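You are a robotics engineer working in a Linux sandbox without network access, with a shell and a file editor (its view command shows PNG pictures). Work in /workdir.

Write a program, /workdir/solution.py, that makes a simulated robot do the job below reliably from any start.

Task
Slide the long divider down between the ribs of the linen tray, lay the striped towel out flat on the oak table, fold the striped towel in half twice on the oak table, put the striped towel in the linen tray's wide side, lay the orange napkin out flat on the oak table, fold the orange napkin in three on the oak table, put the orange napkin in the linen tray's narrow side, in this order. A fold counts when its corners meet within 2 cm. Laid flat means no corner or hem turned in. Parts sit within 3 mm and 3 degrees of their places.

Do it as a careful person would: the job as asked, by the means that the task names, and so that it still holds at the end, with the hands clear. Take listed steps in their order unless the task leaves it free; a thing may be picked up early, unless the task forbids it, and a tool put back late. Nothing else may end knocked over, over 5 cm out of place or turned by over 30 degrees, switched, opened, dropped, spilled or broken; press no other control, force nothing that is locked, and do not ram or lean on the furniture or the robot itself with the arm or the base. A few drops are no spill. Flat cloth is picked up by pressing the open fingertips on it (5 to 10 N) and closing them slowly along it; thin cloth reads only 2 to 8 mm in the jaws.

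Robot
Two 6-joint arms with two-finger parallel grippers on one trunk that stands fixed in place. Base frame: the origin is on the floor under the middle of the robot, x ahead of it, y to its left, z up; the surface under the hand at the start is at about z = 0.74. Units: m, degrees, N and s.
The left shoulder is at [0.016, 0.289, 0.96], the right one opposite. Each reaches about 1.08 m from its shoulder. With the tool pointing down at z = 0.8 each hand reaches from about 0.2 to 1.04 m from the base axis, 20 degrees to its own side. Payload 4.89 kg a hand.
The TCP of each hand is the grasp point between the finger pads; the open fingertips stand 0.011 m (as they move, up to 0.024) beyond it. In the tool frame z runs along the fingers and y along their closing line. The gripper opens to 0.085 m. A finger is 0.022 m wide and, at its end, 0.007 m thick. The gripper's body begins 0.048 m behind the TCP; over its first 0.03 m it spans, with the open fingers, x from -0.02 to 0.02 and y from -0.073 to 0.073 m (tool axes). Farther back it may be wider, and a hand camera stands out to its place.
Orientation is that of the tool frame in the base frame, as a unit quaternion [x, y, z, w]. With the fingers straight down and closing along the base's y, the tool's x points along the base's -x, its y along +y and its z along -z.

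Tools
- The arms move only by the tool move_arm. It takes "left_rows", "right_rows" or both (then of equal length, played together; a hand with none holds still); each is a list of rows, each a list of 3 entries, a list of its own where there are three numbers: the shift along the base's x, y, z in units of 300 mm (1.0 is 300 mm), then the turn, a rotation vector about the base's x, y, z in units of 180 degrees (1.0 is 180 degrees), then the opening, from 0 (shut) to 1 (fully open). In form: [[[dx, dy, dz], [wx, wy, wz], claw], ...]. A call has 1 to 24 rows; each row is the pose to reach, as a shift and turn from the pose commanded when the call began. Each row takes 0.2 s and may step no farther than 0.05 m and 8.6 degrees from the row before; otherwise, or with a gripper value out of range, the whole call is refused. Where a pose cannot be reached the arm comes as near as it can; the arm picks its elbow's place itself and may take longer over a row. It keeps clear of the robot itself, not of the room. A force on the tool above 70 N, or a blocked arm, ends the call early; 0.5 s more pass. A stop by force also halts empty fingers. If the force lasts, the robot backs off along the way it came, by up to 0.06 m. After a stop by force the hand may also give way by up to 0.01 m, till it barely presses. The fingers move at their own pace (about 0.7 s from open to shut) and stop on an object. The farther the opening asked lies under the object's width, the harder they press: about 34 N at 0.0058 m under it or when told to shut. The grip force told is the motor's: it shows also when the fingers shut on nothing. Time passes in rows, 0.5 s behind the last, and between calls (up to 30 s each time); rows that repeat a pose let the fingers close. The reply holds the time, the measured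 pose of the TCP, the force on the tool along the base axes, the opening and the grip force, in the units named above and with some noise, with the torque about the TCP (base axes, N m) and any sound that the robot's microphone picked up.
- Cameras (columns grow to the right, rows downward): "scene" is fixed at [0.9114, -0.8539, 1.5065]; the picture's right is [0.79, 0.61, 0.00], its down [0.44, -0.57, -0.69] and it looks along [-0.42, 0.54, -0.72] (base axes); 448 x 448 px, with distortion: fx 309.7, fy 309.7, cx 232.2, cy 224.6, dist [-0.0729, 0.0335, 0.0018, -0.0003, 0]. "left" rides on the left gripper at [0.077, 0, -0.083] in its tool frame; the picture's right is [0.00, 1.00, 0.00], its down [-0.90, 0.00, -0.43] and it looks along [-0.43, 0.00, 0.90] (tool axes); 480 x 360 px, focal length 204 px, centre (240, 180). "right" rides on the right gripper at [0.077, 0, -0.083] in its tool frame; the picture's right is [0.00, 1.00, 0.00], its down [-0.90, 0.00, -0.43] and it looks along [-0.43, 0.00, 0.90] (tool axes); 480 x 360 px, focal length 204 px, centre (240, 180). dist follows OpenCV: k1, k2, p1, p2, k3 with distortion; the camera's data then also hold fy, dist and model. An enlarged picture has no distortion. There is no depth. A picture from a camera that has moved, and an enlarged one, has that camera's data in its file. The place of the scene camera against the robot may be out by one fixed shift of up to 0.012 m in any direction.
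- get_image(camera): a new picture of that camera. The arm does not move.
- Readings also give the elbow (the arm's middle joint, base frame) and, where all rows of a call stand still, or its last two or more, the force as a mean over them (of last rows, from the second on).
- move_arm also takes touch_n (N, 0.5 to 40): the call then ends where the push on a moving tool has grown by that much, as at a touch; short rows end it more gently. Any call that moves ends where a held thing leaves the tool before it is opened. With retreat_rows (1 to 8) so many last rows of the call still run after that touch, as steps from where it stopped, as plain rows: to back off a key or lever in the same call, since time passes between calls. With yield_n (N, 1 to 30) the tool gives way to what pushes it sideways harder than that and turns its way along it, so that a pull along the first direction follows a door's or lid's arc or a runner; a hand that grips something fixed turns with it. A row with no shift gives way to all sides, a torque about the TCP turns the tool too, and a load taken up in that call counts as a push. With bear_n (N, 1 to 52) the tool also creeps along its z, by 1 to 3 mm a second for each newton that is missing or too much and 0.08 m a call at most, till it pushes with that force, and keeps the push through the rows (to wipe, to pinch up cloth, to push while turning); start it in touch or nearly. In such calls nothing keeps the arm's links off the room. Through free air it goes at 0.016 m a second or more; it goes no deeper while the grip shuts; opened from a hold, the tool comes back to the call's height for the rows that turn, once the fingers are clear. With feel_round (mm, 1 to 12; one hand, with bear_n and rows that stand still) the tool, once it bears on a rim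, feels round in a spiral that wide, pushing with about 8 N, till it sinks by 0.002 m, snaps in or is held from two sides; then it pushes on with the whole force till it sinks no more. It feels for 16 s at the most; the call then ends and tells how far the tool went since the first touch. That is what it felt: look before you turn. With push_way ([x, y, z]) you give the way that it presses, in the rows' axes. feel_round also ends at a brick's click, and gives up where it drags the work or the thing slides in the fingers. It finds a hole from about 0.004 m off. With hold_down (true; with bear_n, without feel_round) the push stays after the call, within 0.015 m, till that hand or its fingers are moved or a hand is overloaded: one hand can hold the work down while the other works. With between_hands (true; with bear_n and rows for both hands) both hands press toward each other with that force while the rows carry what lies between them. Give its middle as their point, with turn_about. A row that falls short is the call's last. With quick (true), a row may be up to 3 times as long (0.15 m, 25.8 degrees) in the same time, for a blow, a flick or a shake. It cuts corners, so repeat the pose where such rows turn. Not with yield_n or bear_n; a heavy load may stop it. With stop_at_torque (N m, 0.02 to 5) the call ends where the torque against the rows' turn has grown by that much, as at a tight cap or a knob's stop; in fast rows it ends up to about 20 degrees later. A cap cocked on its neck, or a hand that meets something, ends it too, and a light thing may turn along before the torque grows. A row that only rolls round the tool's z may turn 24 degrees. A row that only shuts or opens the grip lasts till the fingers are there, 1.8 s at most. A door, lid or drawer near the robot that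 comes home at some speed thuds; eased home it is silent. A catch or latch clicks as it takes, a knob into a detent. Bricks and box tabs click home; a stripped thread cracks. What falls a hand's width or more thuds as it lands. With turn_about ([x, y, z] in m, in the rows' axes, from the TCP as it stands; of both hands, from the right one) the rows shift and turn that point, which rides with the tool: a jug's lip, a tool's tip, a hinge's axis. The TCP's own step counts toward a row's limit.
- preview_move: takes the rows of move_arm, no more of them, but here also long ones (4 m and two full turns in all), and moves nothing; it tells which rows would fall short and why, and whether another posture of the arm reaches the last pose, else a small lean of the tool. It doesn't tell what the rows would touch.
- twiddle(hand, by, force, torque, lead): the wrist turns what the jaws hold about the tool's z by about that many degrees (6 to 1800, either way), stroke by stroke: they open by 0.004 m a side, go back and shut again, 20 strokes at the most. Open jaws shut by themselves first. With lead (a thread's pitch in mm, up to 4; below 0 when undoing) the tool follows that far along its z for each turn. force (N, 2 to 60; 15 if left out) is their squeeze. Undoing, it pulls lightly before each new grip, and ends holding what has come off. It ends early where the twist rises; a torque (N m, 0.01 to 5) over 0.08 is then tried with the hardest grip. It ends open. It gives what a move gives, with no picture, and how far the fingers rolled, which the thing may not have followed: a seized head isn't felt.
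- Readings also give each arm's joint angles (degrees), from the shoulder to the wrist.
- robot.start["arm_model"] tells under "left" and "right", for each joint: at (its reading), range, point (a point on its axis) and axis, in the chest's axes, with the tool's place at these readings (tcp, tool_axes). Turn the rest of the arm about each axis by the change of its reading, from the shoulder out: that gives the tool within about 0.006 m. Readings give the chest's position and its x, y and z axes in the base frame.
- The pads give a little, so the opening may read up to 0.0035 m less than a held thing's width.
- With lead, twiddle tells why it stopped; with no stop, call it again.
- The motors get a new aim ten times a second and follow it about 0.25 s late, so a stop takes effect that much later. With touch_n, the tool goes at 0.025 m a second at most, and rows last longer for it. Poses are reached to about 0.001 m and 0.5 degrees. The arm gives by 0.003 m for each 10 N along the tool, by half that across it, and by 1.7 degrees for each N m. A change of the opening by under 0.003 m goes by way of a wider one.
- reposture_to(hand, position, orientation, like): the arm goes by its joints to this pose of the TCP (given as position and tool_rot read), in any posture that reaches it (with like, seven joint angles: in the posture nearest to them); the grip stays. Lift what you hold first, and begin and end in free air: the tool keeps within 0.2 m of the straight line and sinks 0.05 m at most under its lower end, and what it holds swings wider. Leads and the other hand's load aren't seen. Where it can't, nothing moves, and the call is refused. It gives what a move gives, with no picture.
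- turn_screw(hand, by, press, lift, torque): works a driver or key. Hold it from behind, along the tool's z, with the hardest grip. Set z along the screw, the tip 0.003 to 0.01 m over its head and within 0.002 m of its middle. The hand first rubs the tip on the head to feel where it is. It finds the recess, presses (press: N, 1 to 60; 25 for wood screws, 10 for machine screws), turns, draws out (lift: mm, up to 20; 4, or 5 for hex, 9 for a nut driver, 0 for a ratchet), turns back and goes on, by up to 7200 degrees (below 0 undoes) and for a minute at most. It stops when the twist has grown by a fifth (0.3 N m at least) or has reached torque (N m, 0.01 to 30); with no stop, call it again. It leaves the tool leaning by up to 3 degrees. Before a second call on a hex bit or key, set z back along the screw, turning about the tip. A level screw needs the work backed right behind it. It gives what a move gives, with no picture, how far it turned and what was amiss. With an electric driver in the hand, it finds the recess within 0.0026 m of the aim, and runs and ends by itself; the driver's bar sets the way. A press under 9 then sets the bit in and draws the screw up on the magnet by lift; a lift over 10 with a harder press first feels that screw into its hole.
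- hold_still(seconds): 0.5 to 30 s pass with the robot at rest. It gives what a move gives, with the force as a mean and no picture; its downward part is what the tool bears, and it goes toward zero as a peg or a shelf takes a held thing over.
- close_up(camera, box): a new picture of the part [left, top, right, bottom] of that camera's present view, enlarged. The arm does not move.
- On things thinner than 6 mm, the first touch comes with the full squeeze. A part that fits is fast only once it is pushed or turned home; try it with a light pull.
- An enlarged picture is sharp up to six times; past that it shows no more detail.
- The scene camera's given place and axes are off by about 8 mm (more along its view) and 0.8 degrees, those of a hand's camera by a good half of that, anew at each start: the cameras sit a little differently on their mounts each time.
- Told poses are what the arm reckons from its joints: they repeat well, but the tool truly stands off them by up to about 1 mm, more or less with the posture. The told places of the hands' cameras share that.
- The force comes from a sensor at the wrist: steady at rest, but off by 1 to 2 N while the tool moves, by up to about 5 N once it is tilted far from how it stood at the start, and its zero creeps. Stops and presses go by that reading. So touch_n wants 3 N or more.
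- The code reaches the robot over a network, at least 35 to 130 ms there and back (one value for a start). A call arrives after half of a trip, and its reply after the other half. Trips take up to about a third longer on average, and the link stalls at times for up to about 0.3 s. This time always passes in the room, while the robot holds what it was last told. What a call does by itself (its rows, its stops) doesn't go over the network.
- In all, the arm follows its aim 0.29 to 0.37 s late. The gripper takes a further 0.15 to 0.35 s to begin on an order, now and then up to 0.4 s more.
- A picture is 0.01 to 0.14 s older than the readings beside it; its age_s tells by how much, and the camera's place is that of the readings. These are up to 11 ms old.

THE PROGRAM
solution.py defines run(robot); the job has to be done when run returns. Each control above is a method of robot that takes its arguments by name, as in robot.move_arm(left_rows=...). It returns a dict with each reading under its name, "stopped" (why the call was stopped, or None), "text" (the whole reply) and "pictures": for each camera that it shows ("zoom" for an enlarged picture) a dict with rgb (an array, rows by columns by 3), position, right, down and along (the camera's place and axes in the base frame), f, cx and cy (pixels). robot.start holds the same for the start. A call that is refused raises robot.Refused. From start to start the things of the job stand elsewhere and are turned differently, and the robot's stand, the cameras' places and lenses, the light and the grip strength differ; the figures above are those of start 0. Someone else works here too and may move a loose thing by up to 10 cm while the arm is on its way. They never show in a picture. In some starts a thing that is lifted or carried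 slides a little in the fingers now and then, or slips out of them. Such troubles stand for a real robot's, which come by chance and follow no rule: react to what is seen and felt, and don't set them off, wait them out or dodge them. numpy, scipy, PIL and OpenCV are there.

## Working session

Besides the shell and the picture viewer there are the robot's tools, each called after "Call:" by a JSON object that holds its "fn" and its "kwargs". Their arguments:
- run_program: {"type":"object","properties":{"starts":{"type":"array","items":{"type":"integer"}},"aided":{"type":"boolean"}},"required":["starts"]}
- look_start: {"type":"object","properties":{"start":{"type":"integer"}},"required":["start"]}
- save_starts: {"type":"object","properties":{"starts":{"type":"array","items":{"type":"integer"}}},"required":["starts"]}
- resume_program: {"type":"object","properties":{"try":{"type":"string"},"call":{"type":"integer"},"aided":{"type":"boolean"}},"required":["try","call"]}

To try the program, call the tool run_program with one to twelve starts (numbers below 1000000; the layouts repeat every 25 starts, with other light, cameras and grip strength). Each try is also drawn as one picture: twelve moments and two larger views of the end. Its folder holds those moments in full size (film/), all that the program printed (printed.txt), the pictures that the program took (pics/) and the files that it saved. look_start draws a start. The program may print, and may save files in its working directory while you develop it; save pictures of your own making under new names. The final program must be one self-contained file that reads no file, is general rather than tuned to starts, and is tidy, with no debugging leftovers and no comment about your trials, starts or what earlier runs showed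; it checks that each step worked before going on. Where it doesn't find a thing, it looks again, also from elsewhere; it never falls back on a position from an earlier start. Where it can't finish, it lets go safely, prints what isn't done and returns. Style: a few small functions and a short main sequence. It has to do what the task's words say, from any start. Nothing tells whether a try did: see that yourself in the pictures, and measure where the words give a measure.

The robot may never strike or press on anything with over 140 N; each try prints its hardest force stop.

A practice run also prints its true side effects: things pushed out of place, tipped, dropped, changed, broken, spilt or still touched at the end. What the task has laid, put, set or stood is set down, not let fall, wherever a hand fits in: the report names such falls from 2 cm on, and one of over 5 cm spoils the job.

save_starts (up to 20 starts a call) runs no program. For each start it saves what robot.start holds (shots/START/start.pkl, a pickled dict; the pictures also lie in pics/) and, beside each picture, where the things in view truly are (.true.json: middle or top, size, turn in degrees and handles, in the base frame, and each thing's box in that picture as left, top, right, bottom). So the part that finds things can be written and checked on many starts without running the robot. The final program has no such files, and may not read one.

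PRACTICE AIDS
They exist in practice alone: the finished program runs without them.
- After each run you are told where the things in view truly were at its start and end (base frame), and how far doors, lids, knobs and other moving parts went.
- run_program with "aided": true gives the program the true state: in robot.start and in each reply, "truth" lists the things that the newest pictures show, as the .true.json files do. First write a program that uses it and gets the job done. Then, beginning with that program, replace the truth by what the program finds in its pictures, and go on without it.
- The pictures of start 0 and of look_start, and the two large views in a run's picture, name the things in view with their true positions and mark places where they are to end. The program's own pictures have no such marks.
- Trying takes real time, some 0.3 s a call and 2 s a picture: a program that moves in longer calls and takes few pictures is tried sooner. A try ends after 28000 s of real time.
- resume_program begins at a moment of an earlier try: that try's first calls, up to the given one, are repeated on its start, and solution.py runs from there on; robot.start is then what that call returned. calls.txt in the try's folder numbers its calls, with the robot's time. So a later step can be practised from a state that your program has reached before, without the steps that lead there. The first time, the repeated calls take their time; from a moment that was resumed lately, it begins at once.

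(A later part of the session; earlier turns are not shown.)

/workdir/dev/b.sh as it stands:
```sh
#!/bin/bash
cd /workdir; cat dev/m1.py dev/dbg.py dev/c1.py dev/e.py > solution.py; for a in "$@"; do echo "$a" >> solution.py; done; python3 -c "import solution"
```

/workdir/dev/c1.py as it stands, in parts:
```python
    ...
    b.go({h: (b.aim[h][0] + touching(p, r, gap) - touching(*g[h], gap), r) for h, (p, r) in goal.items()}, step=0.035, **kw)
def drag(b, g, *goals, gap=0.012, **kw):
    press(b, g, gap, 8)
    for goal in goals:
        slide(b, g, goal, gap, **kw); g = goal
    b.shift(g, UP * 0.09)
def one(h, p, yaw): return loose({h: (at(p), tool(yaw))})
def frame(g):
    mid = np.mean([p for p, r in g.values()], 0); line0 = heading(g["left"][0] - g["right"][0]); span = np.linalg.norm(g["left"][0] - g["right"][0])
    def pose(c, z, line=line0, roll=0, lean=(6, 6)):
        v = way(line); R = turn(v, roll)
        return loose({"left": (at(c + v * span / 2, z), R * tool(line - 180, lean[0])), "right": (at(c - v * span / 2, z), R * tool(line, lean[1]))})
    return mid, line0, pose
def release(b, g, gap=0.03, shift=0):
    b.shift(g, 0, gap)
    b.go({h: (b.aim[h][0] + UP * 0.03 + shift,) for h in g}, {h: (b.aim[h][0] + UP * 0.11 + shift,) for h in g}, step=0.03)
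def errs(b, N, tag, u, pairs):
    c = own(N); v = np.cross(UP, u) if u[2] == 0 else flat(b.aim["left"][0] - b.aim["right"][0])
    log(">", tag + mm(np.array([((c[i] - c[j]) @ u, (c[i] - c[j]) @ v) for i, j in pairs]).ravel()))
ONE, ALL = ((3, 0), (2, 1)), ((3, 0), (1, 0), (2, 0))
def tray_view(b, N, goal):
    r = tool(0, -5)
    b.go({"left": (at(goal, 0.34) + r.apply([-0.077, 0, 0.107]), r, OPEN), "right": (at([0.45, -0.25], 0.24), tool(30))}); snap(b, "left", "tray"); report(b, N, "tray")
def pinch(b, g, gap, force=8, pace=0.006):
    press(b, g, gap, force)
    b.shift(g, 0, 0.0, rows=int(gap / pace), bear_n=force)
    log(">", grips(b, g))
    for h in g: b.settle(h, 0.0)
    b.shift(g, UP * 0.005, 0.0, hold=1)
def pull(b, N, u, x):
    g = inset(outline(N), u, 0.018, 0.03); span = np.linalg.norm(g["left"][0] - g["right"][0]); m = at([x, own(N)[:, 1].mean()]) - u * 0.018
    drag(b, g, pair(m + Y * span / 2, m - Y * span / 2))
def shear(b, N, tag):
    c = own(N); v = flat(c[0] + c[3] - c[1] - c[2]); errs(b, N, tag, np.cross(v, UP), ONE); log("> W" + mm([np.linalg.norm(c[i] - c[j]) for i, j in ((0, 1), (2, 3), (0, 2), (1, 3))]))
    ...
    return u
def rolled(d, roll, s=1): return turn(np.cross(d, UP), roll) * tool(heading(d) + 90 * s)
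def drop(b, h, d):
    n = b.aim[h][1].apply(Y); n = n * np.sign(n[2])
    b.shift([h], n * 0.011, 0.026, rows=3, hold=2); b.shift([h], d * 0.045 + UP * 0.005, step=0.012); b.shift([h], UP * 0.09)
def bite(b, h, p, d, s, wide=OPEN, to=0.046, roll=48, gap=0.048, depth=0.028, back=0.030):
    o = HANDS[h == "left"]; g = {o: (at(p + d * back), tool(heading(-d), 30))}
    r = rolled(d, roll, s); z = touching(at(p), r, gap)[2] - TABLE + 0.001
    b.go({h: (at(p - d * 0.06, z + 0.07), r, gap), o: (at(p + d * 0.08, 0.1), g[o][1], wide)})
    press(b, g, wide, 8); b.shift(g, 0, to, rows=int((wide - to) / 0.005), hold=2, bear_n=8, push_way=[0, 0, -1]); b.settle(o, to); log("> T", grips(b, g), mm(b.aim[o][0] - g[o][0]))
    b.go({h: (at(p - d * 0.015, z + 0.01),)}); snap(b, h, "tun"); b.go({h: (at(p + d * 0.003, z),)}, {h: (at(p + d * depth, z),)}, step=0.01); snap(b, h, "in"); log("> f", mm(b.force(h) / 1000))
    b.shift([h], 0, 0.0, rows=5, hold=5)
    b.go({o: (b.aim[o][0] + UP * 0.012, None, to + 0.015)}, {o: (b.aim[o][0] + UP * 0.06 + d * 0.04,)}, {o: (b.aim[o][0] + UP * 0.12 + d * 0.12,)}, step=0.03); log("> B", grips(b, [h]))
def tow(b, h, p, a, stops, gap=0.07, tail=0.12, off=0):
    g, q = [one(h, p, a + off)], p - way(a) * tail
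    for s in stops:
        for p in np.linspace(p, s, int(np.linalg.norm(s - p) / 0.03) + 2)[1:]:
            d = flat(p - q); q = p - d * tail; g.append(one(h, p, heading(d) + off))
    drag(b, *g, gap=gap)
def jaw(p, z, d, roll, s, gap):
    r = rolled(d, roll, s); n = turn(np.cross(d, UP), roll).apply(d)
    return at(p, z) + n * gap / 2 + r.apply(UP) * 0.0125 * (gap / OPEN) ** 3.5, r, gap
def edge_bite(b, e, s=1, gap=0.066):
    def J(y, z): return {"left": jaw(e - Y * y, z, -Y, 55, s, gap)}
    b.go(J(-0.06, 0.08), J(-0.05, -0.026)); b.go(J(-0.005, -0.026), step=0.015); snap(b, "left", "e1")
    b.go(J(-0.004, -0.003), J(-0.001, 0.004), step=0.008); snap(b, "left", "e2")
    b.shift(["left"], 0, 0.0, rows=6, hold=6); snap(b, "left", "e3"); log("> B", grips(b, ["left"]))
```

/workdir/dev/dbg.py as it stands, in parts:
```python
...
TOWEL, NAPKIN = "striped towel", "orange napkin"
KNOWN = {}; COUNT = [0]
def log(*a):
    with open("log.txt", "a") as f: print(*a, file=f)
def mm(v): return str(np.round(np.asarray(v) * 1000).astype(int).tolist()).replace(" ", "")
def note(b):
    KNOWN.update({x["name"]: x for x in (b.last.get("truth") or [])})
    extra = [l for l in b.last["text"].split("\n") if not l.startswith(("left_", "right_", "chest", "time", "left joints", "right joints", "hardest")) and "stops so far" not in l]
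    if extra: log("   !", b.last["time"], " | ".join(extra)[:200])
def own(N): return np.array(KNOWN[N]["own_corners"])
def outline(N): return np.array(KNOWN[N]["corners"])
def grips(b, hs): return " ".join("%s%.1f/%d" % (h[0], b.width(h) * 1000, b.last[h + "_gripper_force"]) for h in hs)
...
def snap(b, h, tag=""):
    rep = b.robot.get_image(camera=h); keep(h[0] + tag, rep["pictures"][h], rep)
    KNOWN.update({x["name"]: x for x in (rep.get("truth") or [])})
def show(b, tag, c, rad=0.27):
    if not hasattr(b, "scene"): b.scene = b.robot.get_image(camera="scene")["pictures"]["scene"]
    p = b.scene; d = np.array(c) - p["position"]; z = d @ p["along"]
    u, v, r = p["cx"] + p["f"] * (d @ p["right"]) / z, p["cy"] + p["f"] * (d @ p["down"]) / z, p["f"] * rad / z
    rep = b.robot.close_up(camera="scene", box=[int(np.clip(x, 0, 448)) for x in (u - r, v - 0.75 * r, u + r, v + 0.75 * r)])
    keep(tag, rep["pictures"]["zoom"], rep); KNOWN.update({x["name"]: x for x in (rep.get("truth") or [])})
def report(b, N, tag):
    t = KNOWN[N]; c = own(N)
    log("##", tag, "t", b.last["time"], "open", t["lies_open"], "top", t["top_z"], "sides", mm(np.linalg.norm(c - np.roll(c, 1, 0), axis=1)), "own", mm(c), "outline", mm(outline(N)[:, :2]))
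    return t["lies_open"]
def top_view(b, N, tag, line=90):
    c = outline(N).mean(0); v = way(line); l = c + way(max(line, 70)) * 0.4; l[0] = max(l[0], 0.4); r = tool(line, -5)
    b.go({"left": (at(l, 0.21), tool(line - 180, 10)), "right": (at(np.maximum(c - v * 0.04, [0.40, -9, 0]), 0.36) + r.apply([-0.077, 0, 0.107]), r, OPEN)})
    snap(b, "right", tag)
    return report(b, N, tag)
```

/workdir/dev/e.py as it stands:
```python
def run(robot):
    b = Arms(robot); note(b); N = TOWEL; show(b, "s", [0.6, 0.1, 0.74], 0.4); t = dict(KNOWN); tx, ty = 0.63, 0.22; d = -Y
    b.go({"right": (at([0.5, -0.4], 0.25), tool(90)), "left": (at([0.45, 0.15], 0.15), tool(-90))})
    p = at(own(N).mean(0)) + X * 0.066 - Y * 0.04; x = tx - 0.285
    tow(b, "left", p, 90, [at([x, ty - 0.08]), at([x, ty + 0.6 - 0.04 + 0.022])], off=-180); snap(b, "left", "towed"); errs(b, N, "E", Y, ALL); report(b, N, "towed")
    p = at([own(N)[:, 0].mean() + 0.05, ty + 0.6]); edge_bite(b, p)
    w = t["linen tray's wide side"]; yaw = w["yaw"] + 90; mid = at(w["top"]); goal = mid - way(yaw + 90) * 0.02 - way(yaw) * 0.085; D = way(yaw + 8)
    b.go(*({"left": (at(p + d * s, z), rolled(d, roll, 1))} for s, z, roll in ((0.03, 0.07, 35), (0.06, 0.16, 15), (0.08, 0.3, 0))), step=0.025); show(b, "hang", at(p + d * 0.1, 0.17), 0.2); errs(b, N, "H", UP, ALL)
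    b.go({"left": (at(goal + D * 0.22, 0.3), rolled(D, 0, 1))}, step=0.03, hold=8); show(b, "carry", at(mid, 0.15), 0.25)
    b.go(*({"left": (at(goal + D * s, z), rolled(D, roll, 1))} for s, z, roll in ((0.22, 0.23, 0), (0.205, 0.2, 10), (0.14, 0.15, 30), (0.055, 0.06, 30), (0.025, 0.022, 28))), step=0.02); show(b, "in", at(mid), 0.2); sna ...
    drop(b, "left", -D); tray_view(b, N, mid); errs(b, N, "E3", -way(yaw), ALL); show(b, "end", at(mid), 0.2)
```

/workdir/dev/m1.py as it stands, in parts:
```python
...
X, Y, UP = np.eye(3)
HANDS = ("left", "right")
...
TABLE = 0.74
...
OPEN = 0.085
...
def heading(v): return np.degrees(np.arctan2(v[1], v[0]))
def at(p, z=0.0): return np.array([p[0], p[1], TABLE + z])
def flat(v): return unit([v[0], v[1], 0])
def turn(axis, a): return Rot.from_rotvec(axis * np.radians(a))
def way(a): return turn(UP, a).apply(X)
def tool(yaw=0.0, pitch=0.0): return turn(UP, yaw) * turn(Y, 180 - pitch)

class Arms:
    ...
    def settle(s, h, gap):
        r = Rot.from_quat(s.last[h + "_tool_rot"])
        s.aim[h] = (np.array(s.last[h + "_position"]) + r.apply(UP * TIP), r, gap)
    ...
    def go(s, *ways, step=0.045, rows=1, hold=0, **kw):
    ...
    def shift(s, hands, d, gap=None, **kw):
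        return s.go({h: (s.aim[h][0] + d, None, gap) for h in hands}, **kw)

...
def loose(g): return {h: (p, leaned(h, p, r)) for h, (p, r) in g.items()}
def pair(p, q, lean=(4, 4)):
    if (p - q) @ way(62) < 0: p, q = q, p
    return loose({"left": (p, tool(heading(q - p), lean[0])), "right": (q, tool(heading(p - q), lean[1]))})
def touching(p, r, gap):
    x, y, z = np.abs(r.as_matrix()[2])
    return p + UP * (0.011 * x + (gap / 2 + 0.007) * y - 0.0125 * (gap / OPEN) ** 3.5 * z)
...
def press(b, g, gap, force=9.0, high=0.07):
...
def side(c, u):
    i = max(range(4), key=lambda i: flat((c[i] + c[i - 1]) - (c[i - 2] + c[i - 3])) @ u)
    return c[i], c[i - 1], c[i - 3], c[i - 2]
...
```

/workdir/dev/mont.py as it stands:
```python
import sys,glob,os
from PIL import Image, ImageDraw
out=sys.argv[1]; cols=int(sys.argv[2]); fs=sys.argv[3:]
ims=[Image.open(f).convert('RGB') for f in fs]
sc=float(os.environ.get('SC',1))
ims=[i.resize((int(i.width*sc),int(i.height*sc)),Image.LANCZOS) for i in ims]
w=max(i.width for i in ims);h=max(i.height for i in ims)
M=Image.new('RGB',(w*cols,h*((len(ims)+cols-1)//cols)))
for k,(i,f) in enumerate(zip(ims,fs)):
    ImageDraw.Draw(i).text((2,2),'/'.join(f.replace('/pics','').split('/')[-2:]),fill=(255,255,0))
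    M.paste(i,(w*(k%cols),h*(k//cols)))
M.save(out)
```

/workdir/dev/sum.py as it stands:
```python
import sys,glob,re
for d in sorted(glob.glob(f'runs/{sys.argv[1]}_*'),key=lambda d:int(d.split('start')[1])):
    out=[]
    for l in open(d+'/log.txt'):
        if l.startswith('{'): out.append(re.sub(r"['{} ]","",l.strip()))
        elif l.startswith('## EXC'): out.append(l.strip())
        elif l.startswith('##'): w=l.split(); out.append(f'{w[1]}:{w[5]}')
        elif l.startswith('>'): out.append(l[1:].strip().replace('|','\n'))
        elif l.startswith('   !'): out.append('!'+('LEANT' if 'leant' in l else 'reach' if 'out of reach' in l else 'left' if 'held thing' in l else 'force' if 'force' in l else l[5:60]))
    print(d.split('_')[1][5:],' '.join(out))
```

View /workdir/pics/m.png

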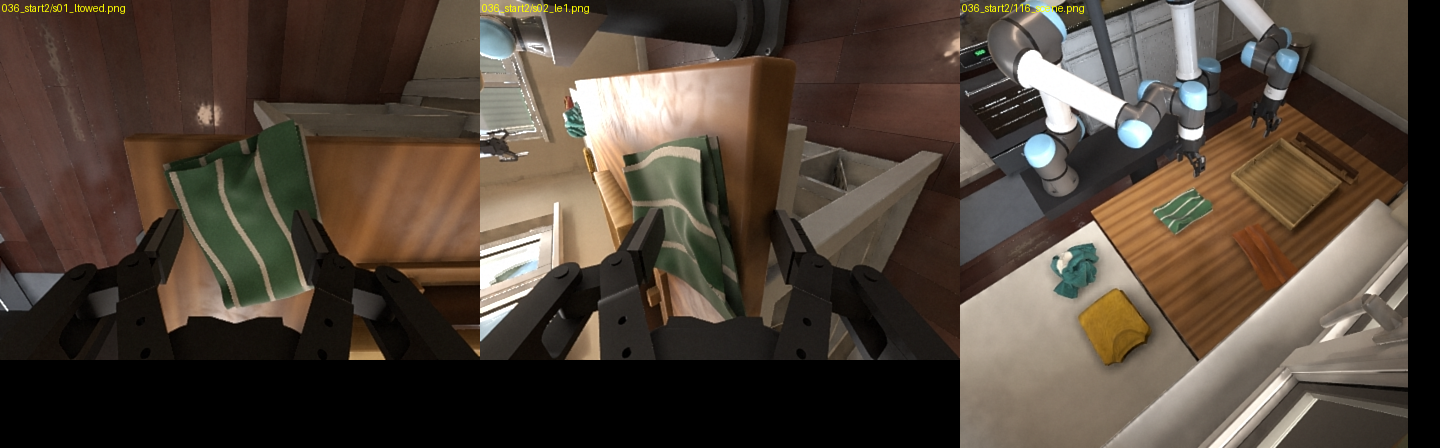

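```bash
cd /workdir; python3 - <<'EOF'
s=open('dev/c1.py').read()
s=s[s.index('def one('):]
s='''def drag(b, g, *goals, gap=0.012, **kw):
    press(b, g, gap, 8); sink = {h: b.aim[h][0] - touching(*g[h], gap) for h in g}
    b.go(*({h: (touching(p, r, gap) + sink[h], r) for h, (p, r) in goal.items()} for goal in goals), step=0.035, **kw)
    b.shift(g, UP * 0.09)
'''+s
s=s.replace('g, q = [one(h, p, a + off)], p','g, q = [{h: (p, tool(a + off, pitch))}], p').replace('g.append(one(h, p, heading(d) + off))','g.append({h: (p, tool(heading(d) + off, pitch))})').replace('tail=0.12, off=0','tail=0.12, off=0, pitch=0')
open('dev/c1.py','w').write(s)
s=open('dev/e.py').read()
s=s.replace('- Y * 0.04;','- Y * 0.075;').replace('- 0.04 + 0.022])], off=-180)','- 0.075 + 0.022])], off=-90, pitch=-12)').replace('0.15), tool(-90))','0.15), tool(0))')
open('dev/e.py','w').write(s)
EOF
dev/b.sh
```

```text
(no output)
```

Call:
{"fn": "resume_program", "kwargs": {"try": "032_start2", "call": 88, "aided": true}}

```text
start 2: the program ran to its end; ended at 202 s after 32 calls; force stops 0; side effects: none; picture: runs/037_start2/film.png
truly, at the start (base frame, m): linen tray middle [0.662, 0.382, 0.762], turned -88.0 degrees; long divider middle [0.684, 0.641, 0.777], turned 2.0 degrees; striped towel middle [0.83, -0.22, 0.745], its own corners [[0.747, -0.079, 0.741], [0.749, -0.364, 0.741], [0.952, -0.356, 0.741], [0.918, -0.072, 0.741]], 48% lying open; oak table top [0.63, 0.22, 0.74], turned -90.0 degrees; linen tray's wide side top [0.66, 0.453, 0.745], turned -88.0 degrees; orange napkin middle [0.849, 0.046, 0.744], its own corners [[0.712, 0.045, 0.741], [0.965, -0.018, 0.741], [0.994, 0.108, 0.741], [0.734, 0.134, 0.741]], 52% lying open; linen tray's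 narrow side top [0.665, 0.281, 0.745], turned -88.0 degrees; divider stand middle [0.684, 0.641, 0.755], turned 2.0 degrees
truly, at the end (base frame, m): linen tray middle [0.662, 0.382, 0.762], turned -88.0 degrees; long divider middle [0.684, 0.641, 0.777], turned 2.0 degrees; striped towel middle [0.686, 0.463, 0.756], its own corners [[0.588, 0.381, 0.746], [0.594, 0.381, 0.747], [0.592, 0.384, 0.749], [0.6, 0.396, 0.756]], 23% lying open; oak table top [0.63, 0.22, 0.74], turned -90.0 degrees; linen tray's wide side top [0.66, 0.453, 0.745], turned -88.0 degrees; orange napkin middle [0.849, 0.046, 0.744], its own corners [[0.712, 0.045, 0.741], [0.965, -0.018, 0.741], [0.994, 0.108, 0.741], [0.734, 0.134, 0.741]], 52% lying open; linen tray's narrow side top [0.665, 0.281, 0.745], turned -88.0 degrees; divider stand middle [0.684, 0.641, 0.755], turned 2.0 degrees; teal t-shirt middle [0.439, -0.559, 0.773], its own corners (two of the hem, then the upper outer ends) [[0.484, -0.553, 0.743], [0.443, -0.547, 0.741], [0.392, -0.487, 0.741], [0.458, -0.661, 0.741]], the middle of its top edge [0.385, -0.573, 0.747], 21% lying open
```

```bash
cd /workdir; python3 dev/sum.py 037; R=runs/037_start2; SC=0.62 python3 dev/mont.py pics/m.png 5 $R/s0[1-9]*.png $R/s1*.png
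```

```text
2 !left E[-8,-8,-7,2,-6,-1] towed:0.26 B l4.6/19 H[-9,-21,-5,-10,-4,-17] tray:0.23 E3[-13,-15,-6,0,-4,-3]
```

View /workdir/pics/m.png

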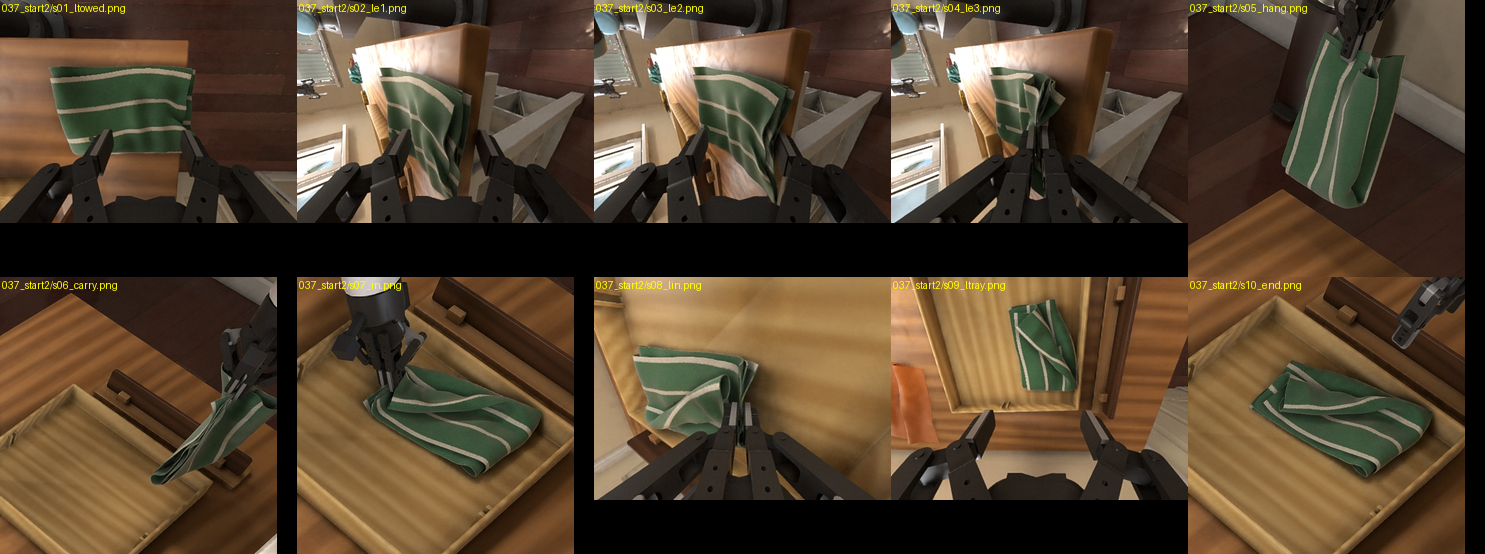

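```bash
cd /workdir; grep '## towed' runs/037_start2/log.txt | cut -c1-200; python3 - <<'EOF'
s=open('dev/c1.py').read()
s=s[:s.index('def shear')]+'''def rolled(d, roll, s=1): return turn(np.cross(d, UP), roll) * tool(heading(d) + 90 * s)
def lay(b, g, free, end, line, roll=40):
    mid, line0, pose = frame(g); u = way(line - 90); p = end - u * (free + 0.05)
    b.go(pose(mid, 0.012), pose(mid, free * 0.6), pose(mid, free + 0.02), pose((mid + p) / 2, free + 0.04, (line + line0) / 2), pose(p, free + 0.035, line), step=0.03, hold=5)
    b.go(pose(p + u * 0.01, free + 0.02, line), pose(p + u * 0.09, free - 0.02, line, roll / 2), pose(end - u * 0.02, 0.035, line, roll), pose(end, 0.012, line, roll), step=0.02)
    b.shift(g, turn(way(line), roll).apply(-u) * 0.012, 0.03, rows=3); b.shift(g, u * 0.035 + UP * 0.012, step=0.015); b.shift(g, UP * 0.09)
    return u
def drop(b, h, d):
    n = b.aim[h][1].apply(Y); n = n * np.sign(n[2])
    b.shift([h], n * 0.011, 0.026, rows=3, hold=2); b.shift([h], d * 0.04 + UP * 0.007, step=0.012); b.shift([h], UP * 0.09)
def bite(b, h, p, d, s, wide=0.08, to=0.046, roll=45, gap=0.06, depth=0.030, back=0.045):
    o = HANDS[h == "left"]; g = {o: (at(p + d * back), tool(heading(-d), 22))}
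    r = rolled(d, roll, s); z = touching(at(p), r, gap)[2] - TABLE + 0.001
    b.go({h: (at(p - d * 0.06, z + 0.07), r, gap)})
    press(b, g, wide, 8); b.shift(g, 0, to, rows=int((wide - to) / 0.005), hold=2, bear_n=8); b.settle(o, to)
    b.go({h: (at(p - d * 0.015, z + 0.01),)}); snap(b, h, "tun"); b.go({h: (at(p + d * 0.003, z),)}, {h: (at(p + d * depth, z),)}, step=0.01)
    b.shift([h], 0, 0.0, rows=5, hold=4)
    b.go({o: (b.aim[o][0] + UP * 0.012, None, to + 0.015)}, {o: (b.aim[o][0] + UP * 0.06 + d * 0.04,)}, {o: (b.aim[o][0] + UP * 0.14 + d * 0.15,)}, step=0.03); log("> B", grips(b, [h])); snap(b, h, "free")
def tow(b, h, p, a, stops, gap=0.07, tail=0.12, off=0, pitch=0):
    g, q = [{h: (p, tool(a + off, pitch))}], p - way(a) * tail
    for s in stops:
        for p in np.linspace(p, s, int(np.linalg.norm(s - p) / 0.033) + 2)[1:]:
            d = flat(p - q); q = p - d * tail; g.append({h: (p, tool(heading(d) + off, pitch))})
    drag(b, *g, gap=gap)
def jaw(p, z, d, roll, s, gap):
    r = rolled(d, roll, s); n = turn(np.cross(d, UP), roll).apply(d)
    return at(p, z) + n * gap / 2 + r.apply(UP) * 0.0125 * (gap / OPEN) ** 3.5, r, gap
def edge_bite(b, e, roll):
    def J(y, z, gap=0.07): return {"left": jaw(e - Y * y, z, -Y, roll, 1, gap)}
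    b.go(J(-0.06, 0.08), J(-0.05, -0.028)); b.go(J(-0.005, -0.028), step=0.015); snap(b, "left", "e1")
    b.go(J(-0.004, -0.003), J(-0.001, 0.005), step=0.008)
    b.go(J(0.003, 0.022, 0), rows=9, hold=5); snap(b, "left", "e3"); log("> B", grips(b, ["left"]))
def sweep(b, h, p, d, s, steps, **kw):
    b.go(*({h: (at(p + d * x, z), rolled(d, roll, s))} for x, z, roll in steps), **kw)
'''
open('dev/c1.py','w').write(s)
s=open('dev/dbg.py').read()
s=s[:s.index('def top_view')]+'''def top_view(b, N, tag, line=90):
    c = outline(N).mean(0); v = way(line); r = tool(line, -5)
    b.go({"left": (at([0.5, c[1] + 0.42], 0.21), tool(-45)), "right": (np.maximum(at(c - v * 0.04, 0.36) + r.apply([-0.077, 0, 0.107]), [0.40, -9, 0]), r, OPEN)})
    snap(b, "right", tag)
    return report(b, N, tag)
def fit(N, tag):
    o = outline(N); log(">", tag + mm(np.linalg.norm(own(N)[:, None, :2] - o[None, :, :2], axis=2).min(1)) + mm(np.linalg.norm(o - np.roll(o, 1, 0), axis=1)))
'''
open('dev/dbg.py','w').write(s)
EOF
cat > dev/e.py <<'EOF'
KEYS = [0.591, 0.653, 0.662, 0.657, 0.746, 0.608, 0.689, 0.633, 0.619, 0.73, 0.712, 0.593]
def variant(k): return dict(k=k, off=[0.06, 0.066][k % 2], to=[0.052, 0.058][k // 2 % 2], car=[0.062, 0.07][k // 4 % 2], roll=[48, 55][k % 3 == 0])
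def flatten(b, N, tab, L):
    edge = tab[0] - 0.39; x = max(edge + 0.03, 0.25)
    for k in range(2):
        p, q, P, Q = side(outline(N), -X); m = at(p + q) / 2; a = heading(p - q) % 180 - 90
        def G(x, a=0): return {"right": (at([x, m[1]]), tool(a, np.interp(x, [0.25, 0.4], [-25, 0])))}
        s = x - edge + 0.04; drag(b, G(m[0] + s, a), G(x), gap=0.08)
        drag(b, G(x + 0.065), G(x), G(x), G(x), G(x), G(x + 0.09), gap=0.08); top_view(b, N, "comb")
        pull(b, N, X, max(edge + 0.03, 0.28 if N == TOWEL else 0.38) + L)
        if top_view(b, N, "flat") > 0.96: return True
def stow(b, N, tab, w, L, off, V):
    b.go({"right": (at([0.5, -0.5], 0.25), tool(45))})
    p, q, P, Q = side(outline(N), Y); d = flat(p + q - P - Q); x = tab[0] - 0.285; edge = tab[1] + 0.6
    tow(b, "left", at(p + q) / 2 - d * 0.075, heading(d), [at([x, tab[1] - 0.08]), at([x, edge - 0.1])], off=-90, pitch=-12)
    snap(b, "left", "towed"); p, q, P, Q = side(outline(N), Y); d = flat(p + q - P - Q)
    drag(b, {"left": (at(p + q) / 2 - d * 0.08, tool(heading(d) - 90, -12))}, {"left": (at([x, edge - 0.08 + 0.023]), tool(0, -12))}, gap=0.07)
    snap(b, "left", "over"); log("> o" + mm(own(N)[:, 1] - edge)); p, q, P, Q = side(outline(N), Y)
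    p = at([min(p[0], q[0]) + off, edge]); edge_bite(b, p, V["roll"])
    D = way(w["yaw"] + 90); mid = at(w["top"]); goal = mid + D * (min(0.145, L / 2 + 0.03) - L)
    sweep(b, "left", p, -Y, 1, ((0.03, 0.07, 35), (0.06, 0.16, 15), (0.08, L + 0.075, 0)), step=0.025); show(b, "hang", at(p - Y * 0.1, 0.17), 0.2)
    sweep(b, "left", goal, D, 1, ((L - 0.005, L + 0.075, 0),), step=0.03, hold=6)
    sweep(b, "left", goal, D, 1, ((L - 0.005, L, 0), (L - 0.02, L - 0.03, 10), (L - 0.085, L - 0.078, 30), (0.055, 0.06, 30), (0.025, 0.024, 28)), step=0.02)
    drop(b, "left", -D); tray_view(b, N, mid)
def towel(b, V, tab, t):
    N = TOWEL; p, q, P, Q = side(outline(N), X); a = heading(P - Q) % 180 - 90; edge = tab[0] - 0.39
    b.go({"right": (at((P + Q) / 2, 0.15), tool(a))})
    drag(b, one("right", (P + Q) / 2 + way(a) * 0.022, a), one("right", [0.42, tab[1] - 0.43], 0), one("right", [max(edge + 0.03, 0.28), tab[1] - 0.43], 0), gap=0.08); top_view(b, N, "towed")
    if not flatten(b, N, tab, 0.448): return
    c = own(N); m = at(c.mean(0)); v = flat(c[0] - c[2]); p, q = at(c[0] - v * 0.035) - m, at(c[2] + v * 0.035) - m
    a = heading(c[0] + c[1] - c[2] - c[3]) % 360; goal = at([min(tab[0] - 0.135, 0.56), tab[1] - 0.335])
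    def two(s): R = turn(UP, (121 - a) * s); o = m + (goal - m) * s; return loose({"left": (o + R.apply(p), R * tool(-30, -18 * (1 - s))), "right": (o + R.apply(q), R * tool(120))})
    drag(b, *map(two, np.linspace(0, 1, 10)), gap=0.04); top_view(b, N, "spun", 31)
    c = own(N); p, q = at(c[0] + c[1]) / 2, at(c[3] + c[2]) / 2; v = flat(p - q)
    g = pair(at(p - v * 0.022), at(q + v * 0.022)); pinch(b, g, 0.04)
    u = lay(b, g, 0.125, at([goal[0] + 0.03, tab[1] - 0.3]), 105); top_view(b, N, "fold1", 15); errs(b, N, "E1", u, ((1, 0), (2, 3)))
    c = own(N); q = at(c[3] + c[2]) / 2; d = at(c[0] + c[1]) / 2 - q; d[2] = 0; L = np.linalg.norm(d); d = flat(d); p = q + np.cross(d, UP) * V["off"]
    bite(b, "right", p, d, -1, OPEN, V["to"]); b.go({"left": (at([0.55, tab[1] + 0.3], 0.25), tool(-45))})
    sweep(b, "right", p, d, -1, ((0.06, 0.05, 10), (0.11, 0.055, -35), (0.14, 0.055, -45), (0.37, 0.06, -45), (L - 0.023, 0.018, -45)), step=0.025); snap(b, "right", "down")
    drop(b, "right", d); top_view(b, N, "fold2", 15); errs(b, N, "E2", d, ALL)
    if np.ptp(own(N), axis=0).max() > 0.05: return
    stow(b, N, tab, t["linen tray's wide side"], 0.225, V["car"], V); errs(b, N, "E3", -X, ALL)
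    return True
def napkin(b, V, tab, t):
    N = NAPKIN; L = 0.277; log("> |")
    c = own(N); a = heading(c[2] - c[3]) + 90; x = max(0.42, tab[0] - 0.29)
    b.go({"left": (at([0.45, tab[1] + 0.15], 0.25), tool(-45)), "right": (at(c.mean(0) - X * 0.1, 0.15), tool(a))})
    drag(b, one("right", outline(N).mean(0) - way(a) * 0.015, a), one("right", [x, tab[1] - 0.28], 0), gap=0.08); top_view(b, N, "ntowed")
    pull(b, N, X, x + 0.2); top_view(b, N, "npulled")
    if not flatten(b, N, tab, L): return
    p, q, P, Q = side(own(N), X); v = flat(p - q); u = flat(P + Q - p - q)
    g = pair(at(p + (P - p) / 3 - v * 0.02), at(q + (Q - q) / 3 + v * 0.02)); pinch(b, g, 0.04); mid, _, pose = frame(g); R = L / 3 - 0.01
    b.go(pose(mid, 0.012), pose(mid + u * R * 0.4, 0.044), pose(mid + u * R, 0.055), pose(mid + u * R * 1.6, 0.04), pose(mid + u * 2 * R, 0.01), step=0.015)
    release(b, g, shift=u * 0.02); top_view(b, N, "z"); fit(N, "Ez")
    stow(b, N, tab, t["linen tray's narrow side"], 0.27, 0.048, V); fit(N, "E3")
def run(robot):
    b = Arms(robot); note(b); t = dict(KNOWN); tab = np.array(t["oak table"]["top"])
    V = variant(KEYS.index(t["linen tray"]["centre"][0])); log(V)
    towel(b, V, tab, t) and napkin(b, V, tab, t)
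EOF
dev/b.sh
```

```text
## towed t 161.8 open 0.26 top 0.774 sides [13,8,3,8] own [[273,842,741],[271,835,743],[274,836,744],[281,834,748]] outline [[273,842],[275,621],[424,642],[419,839]]
```

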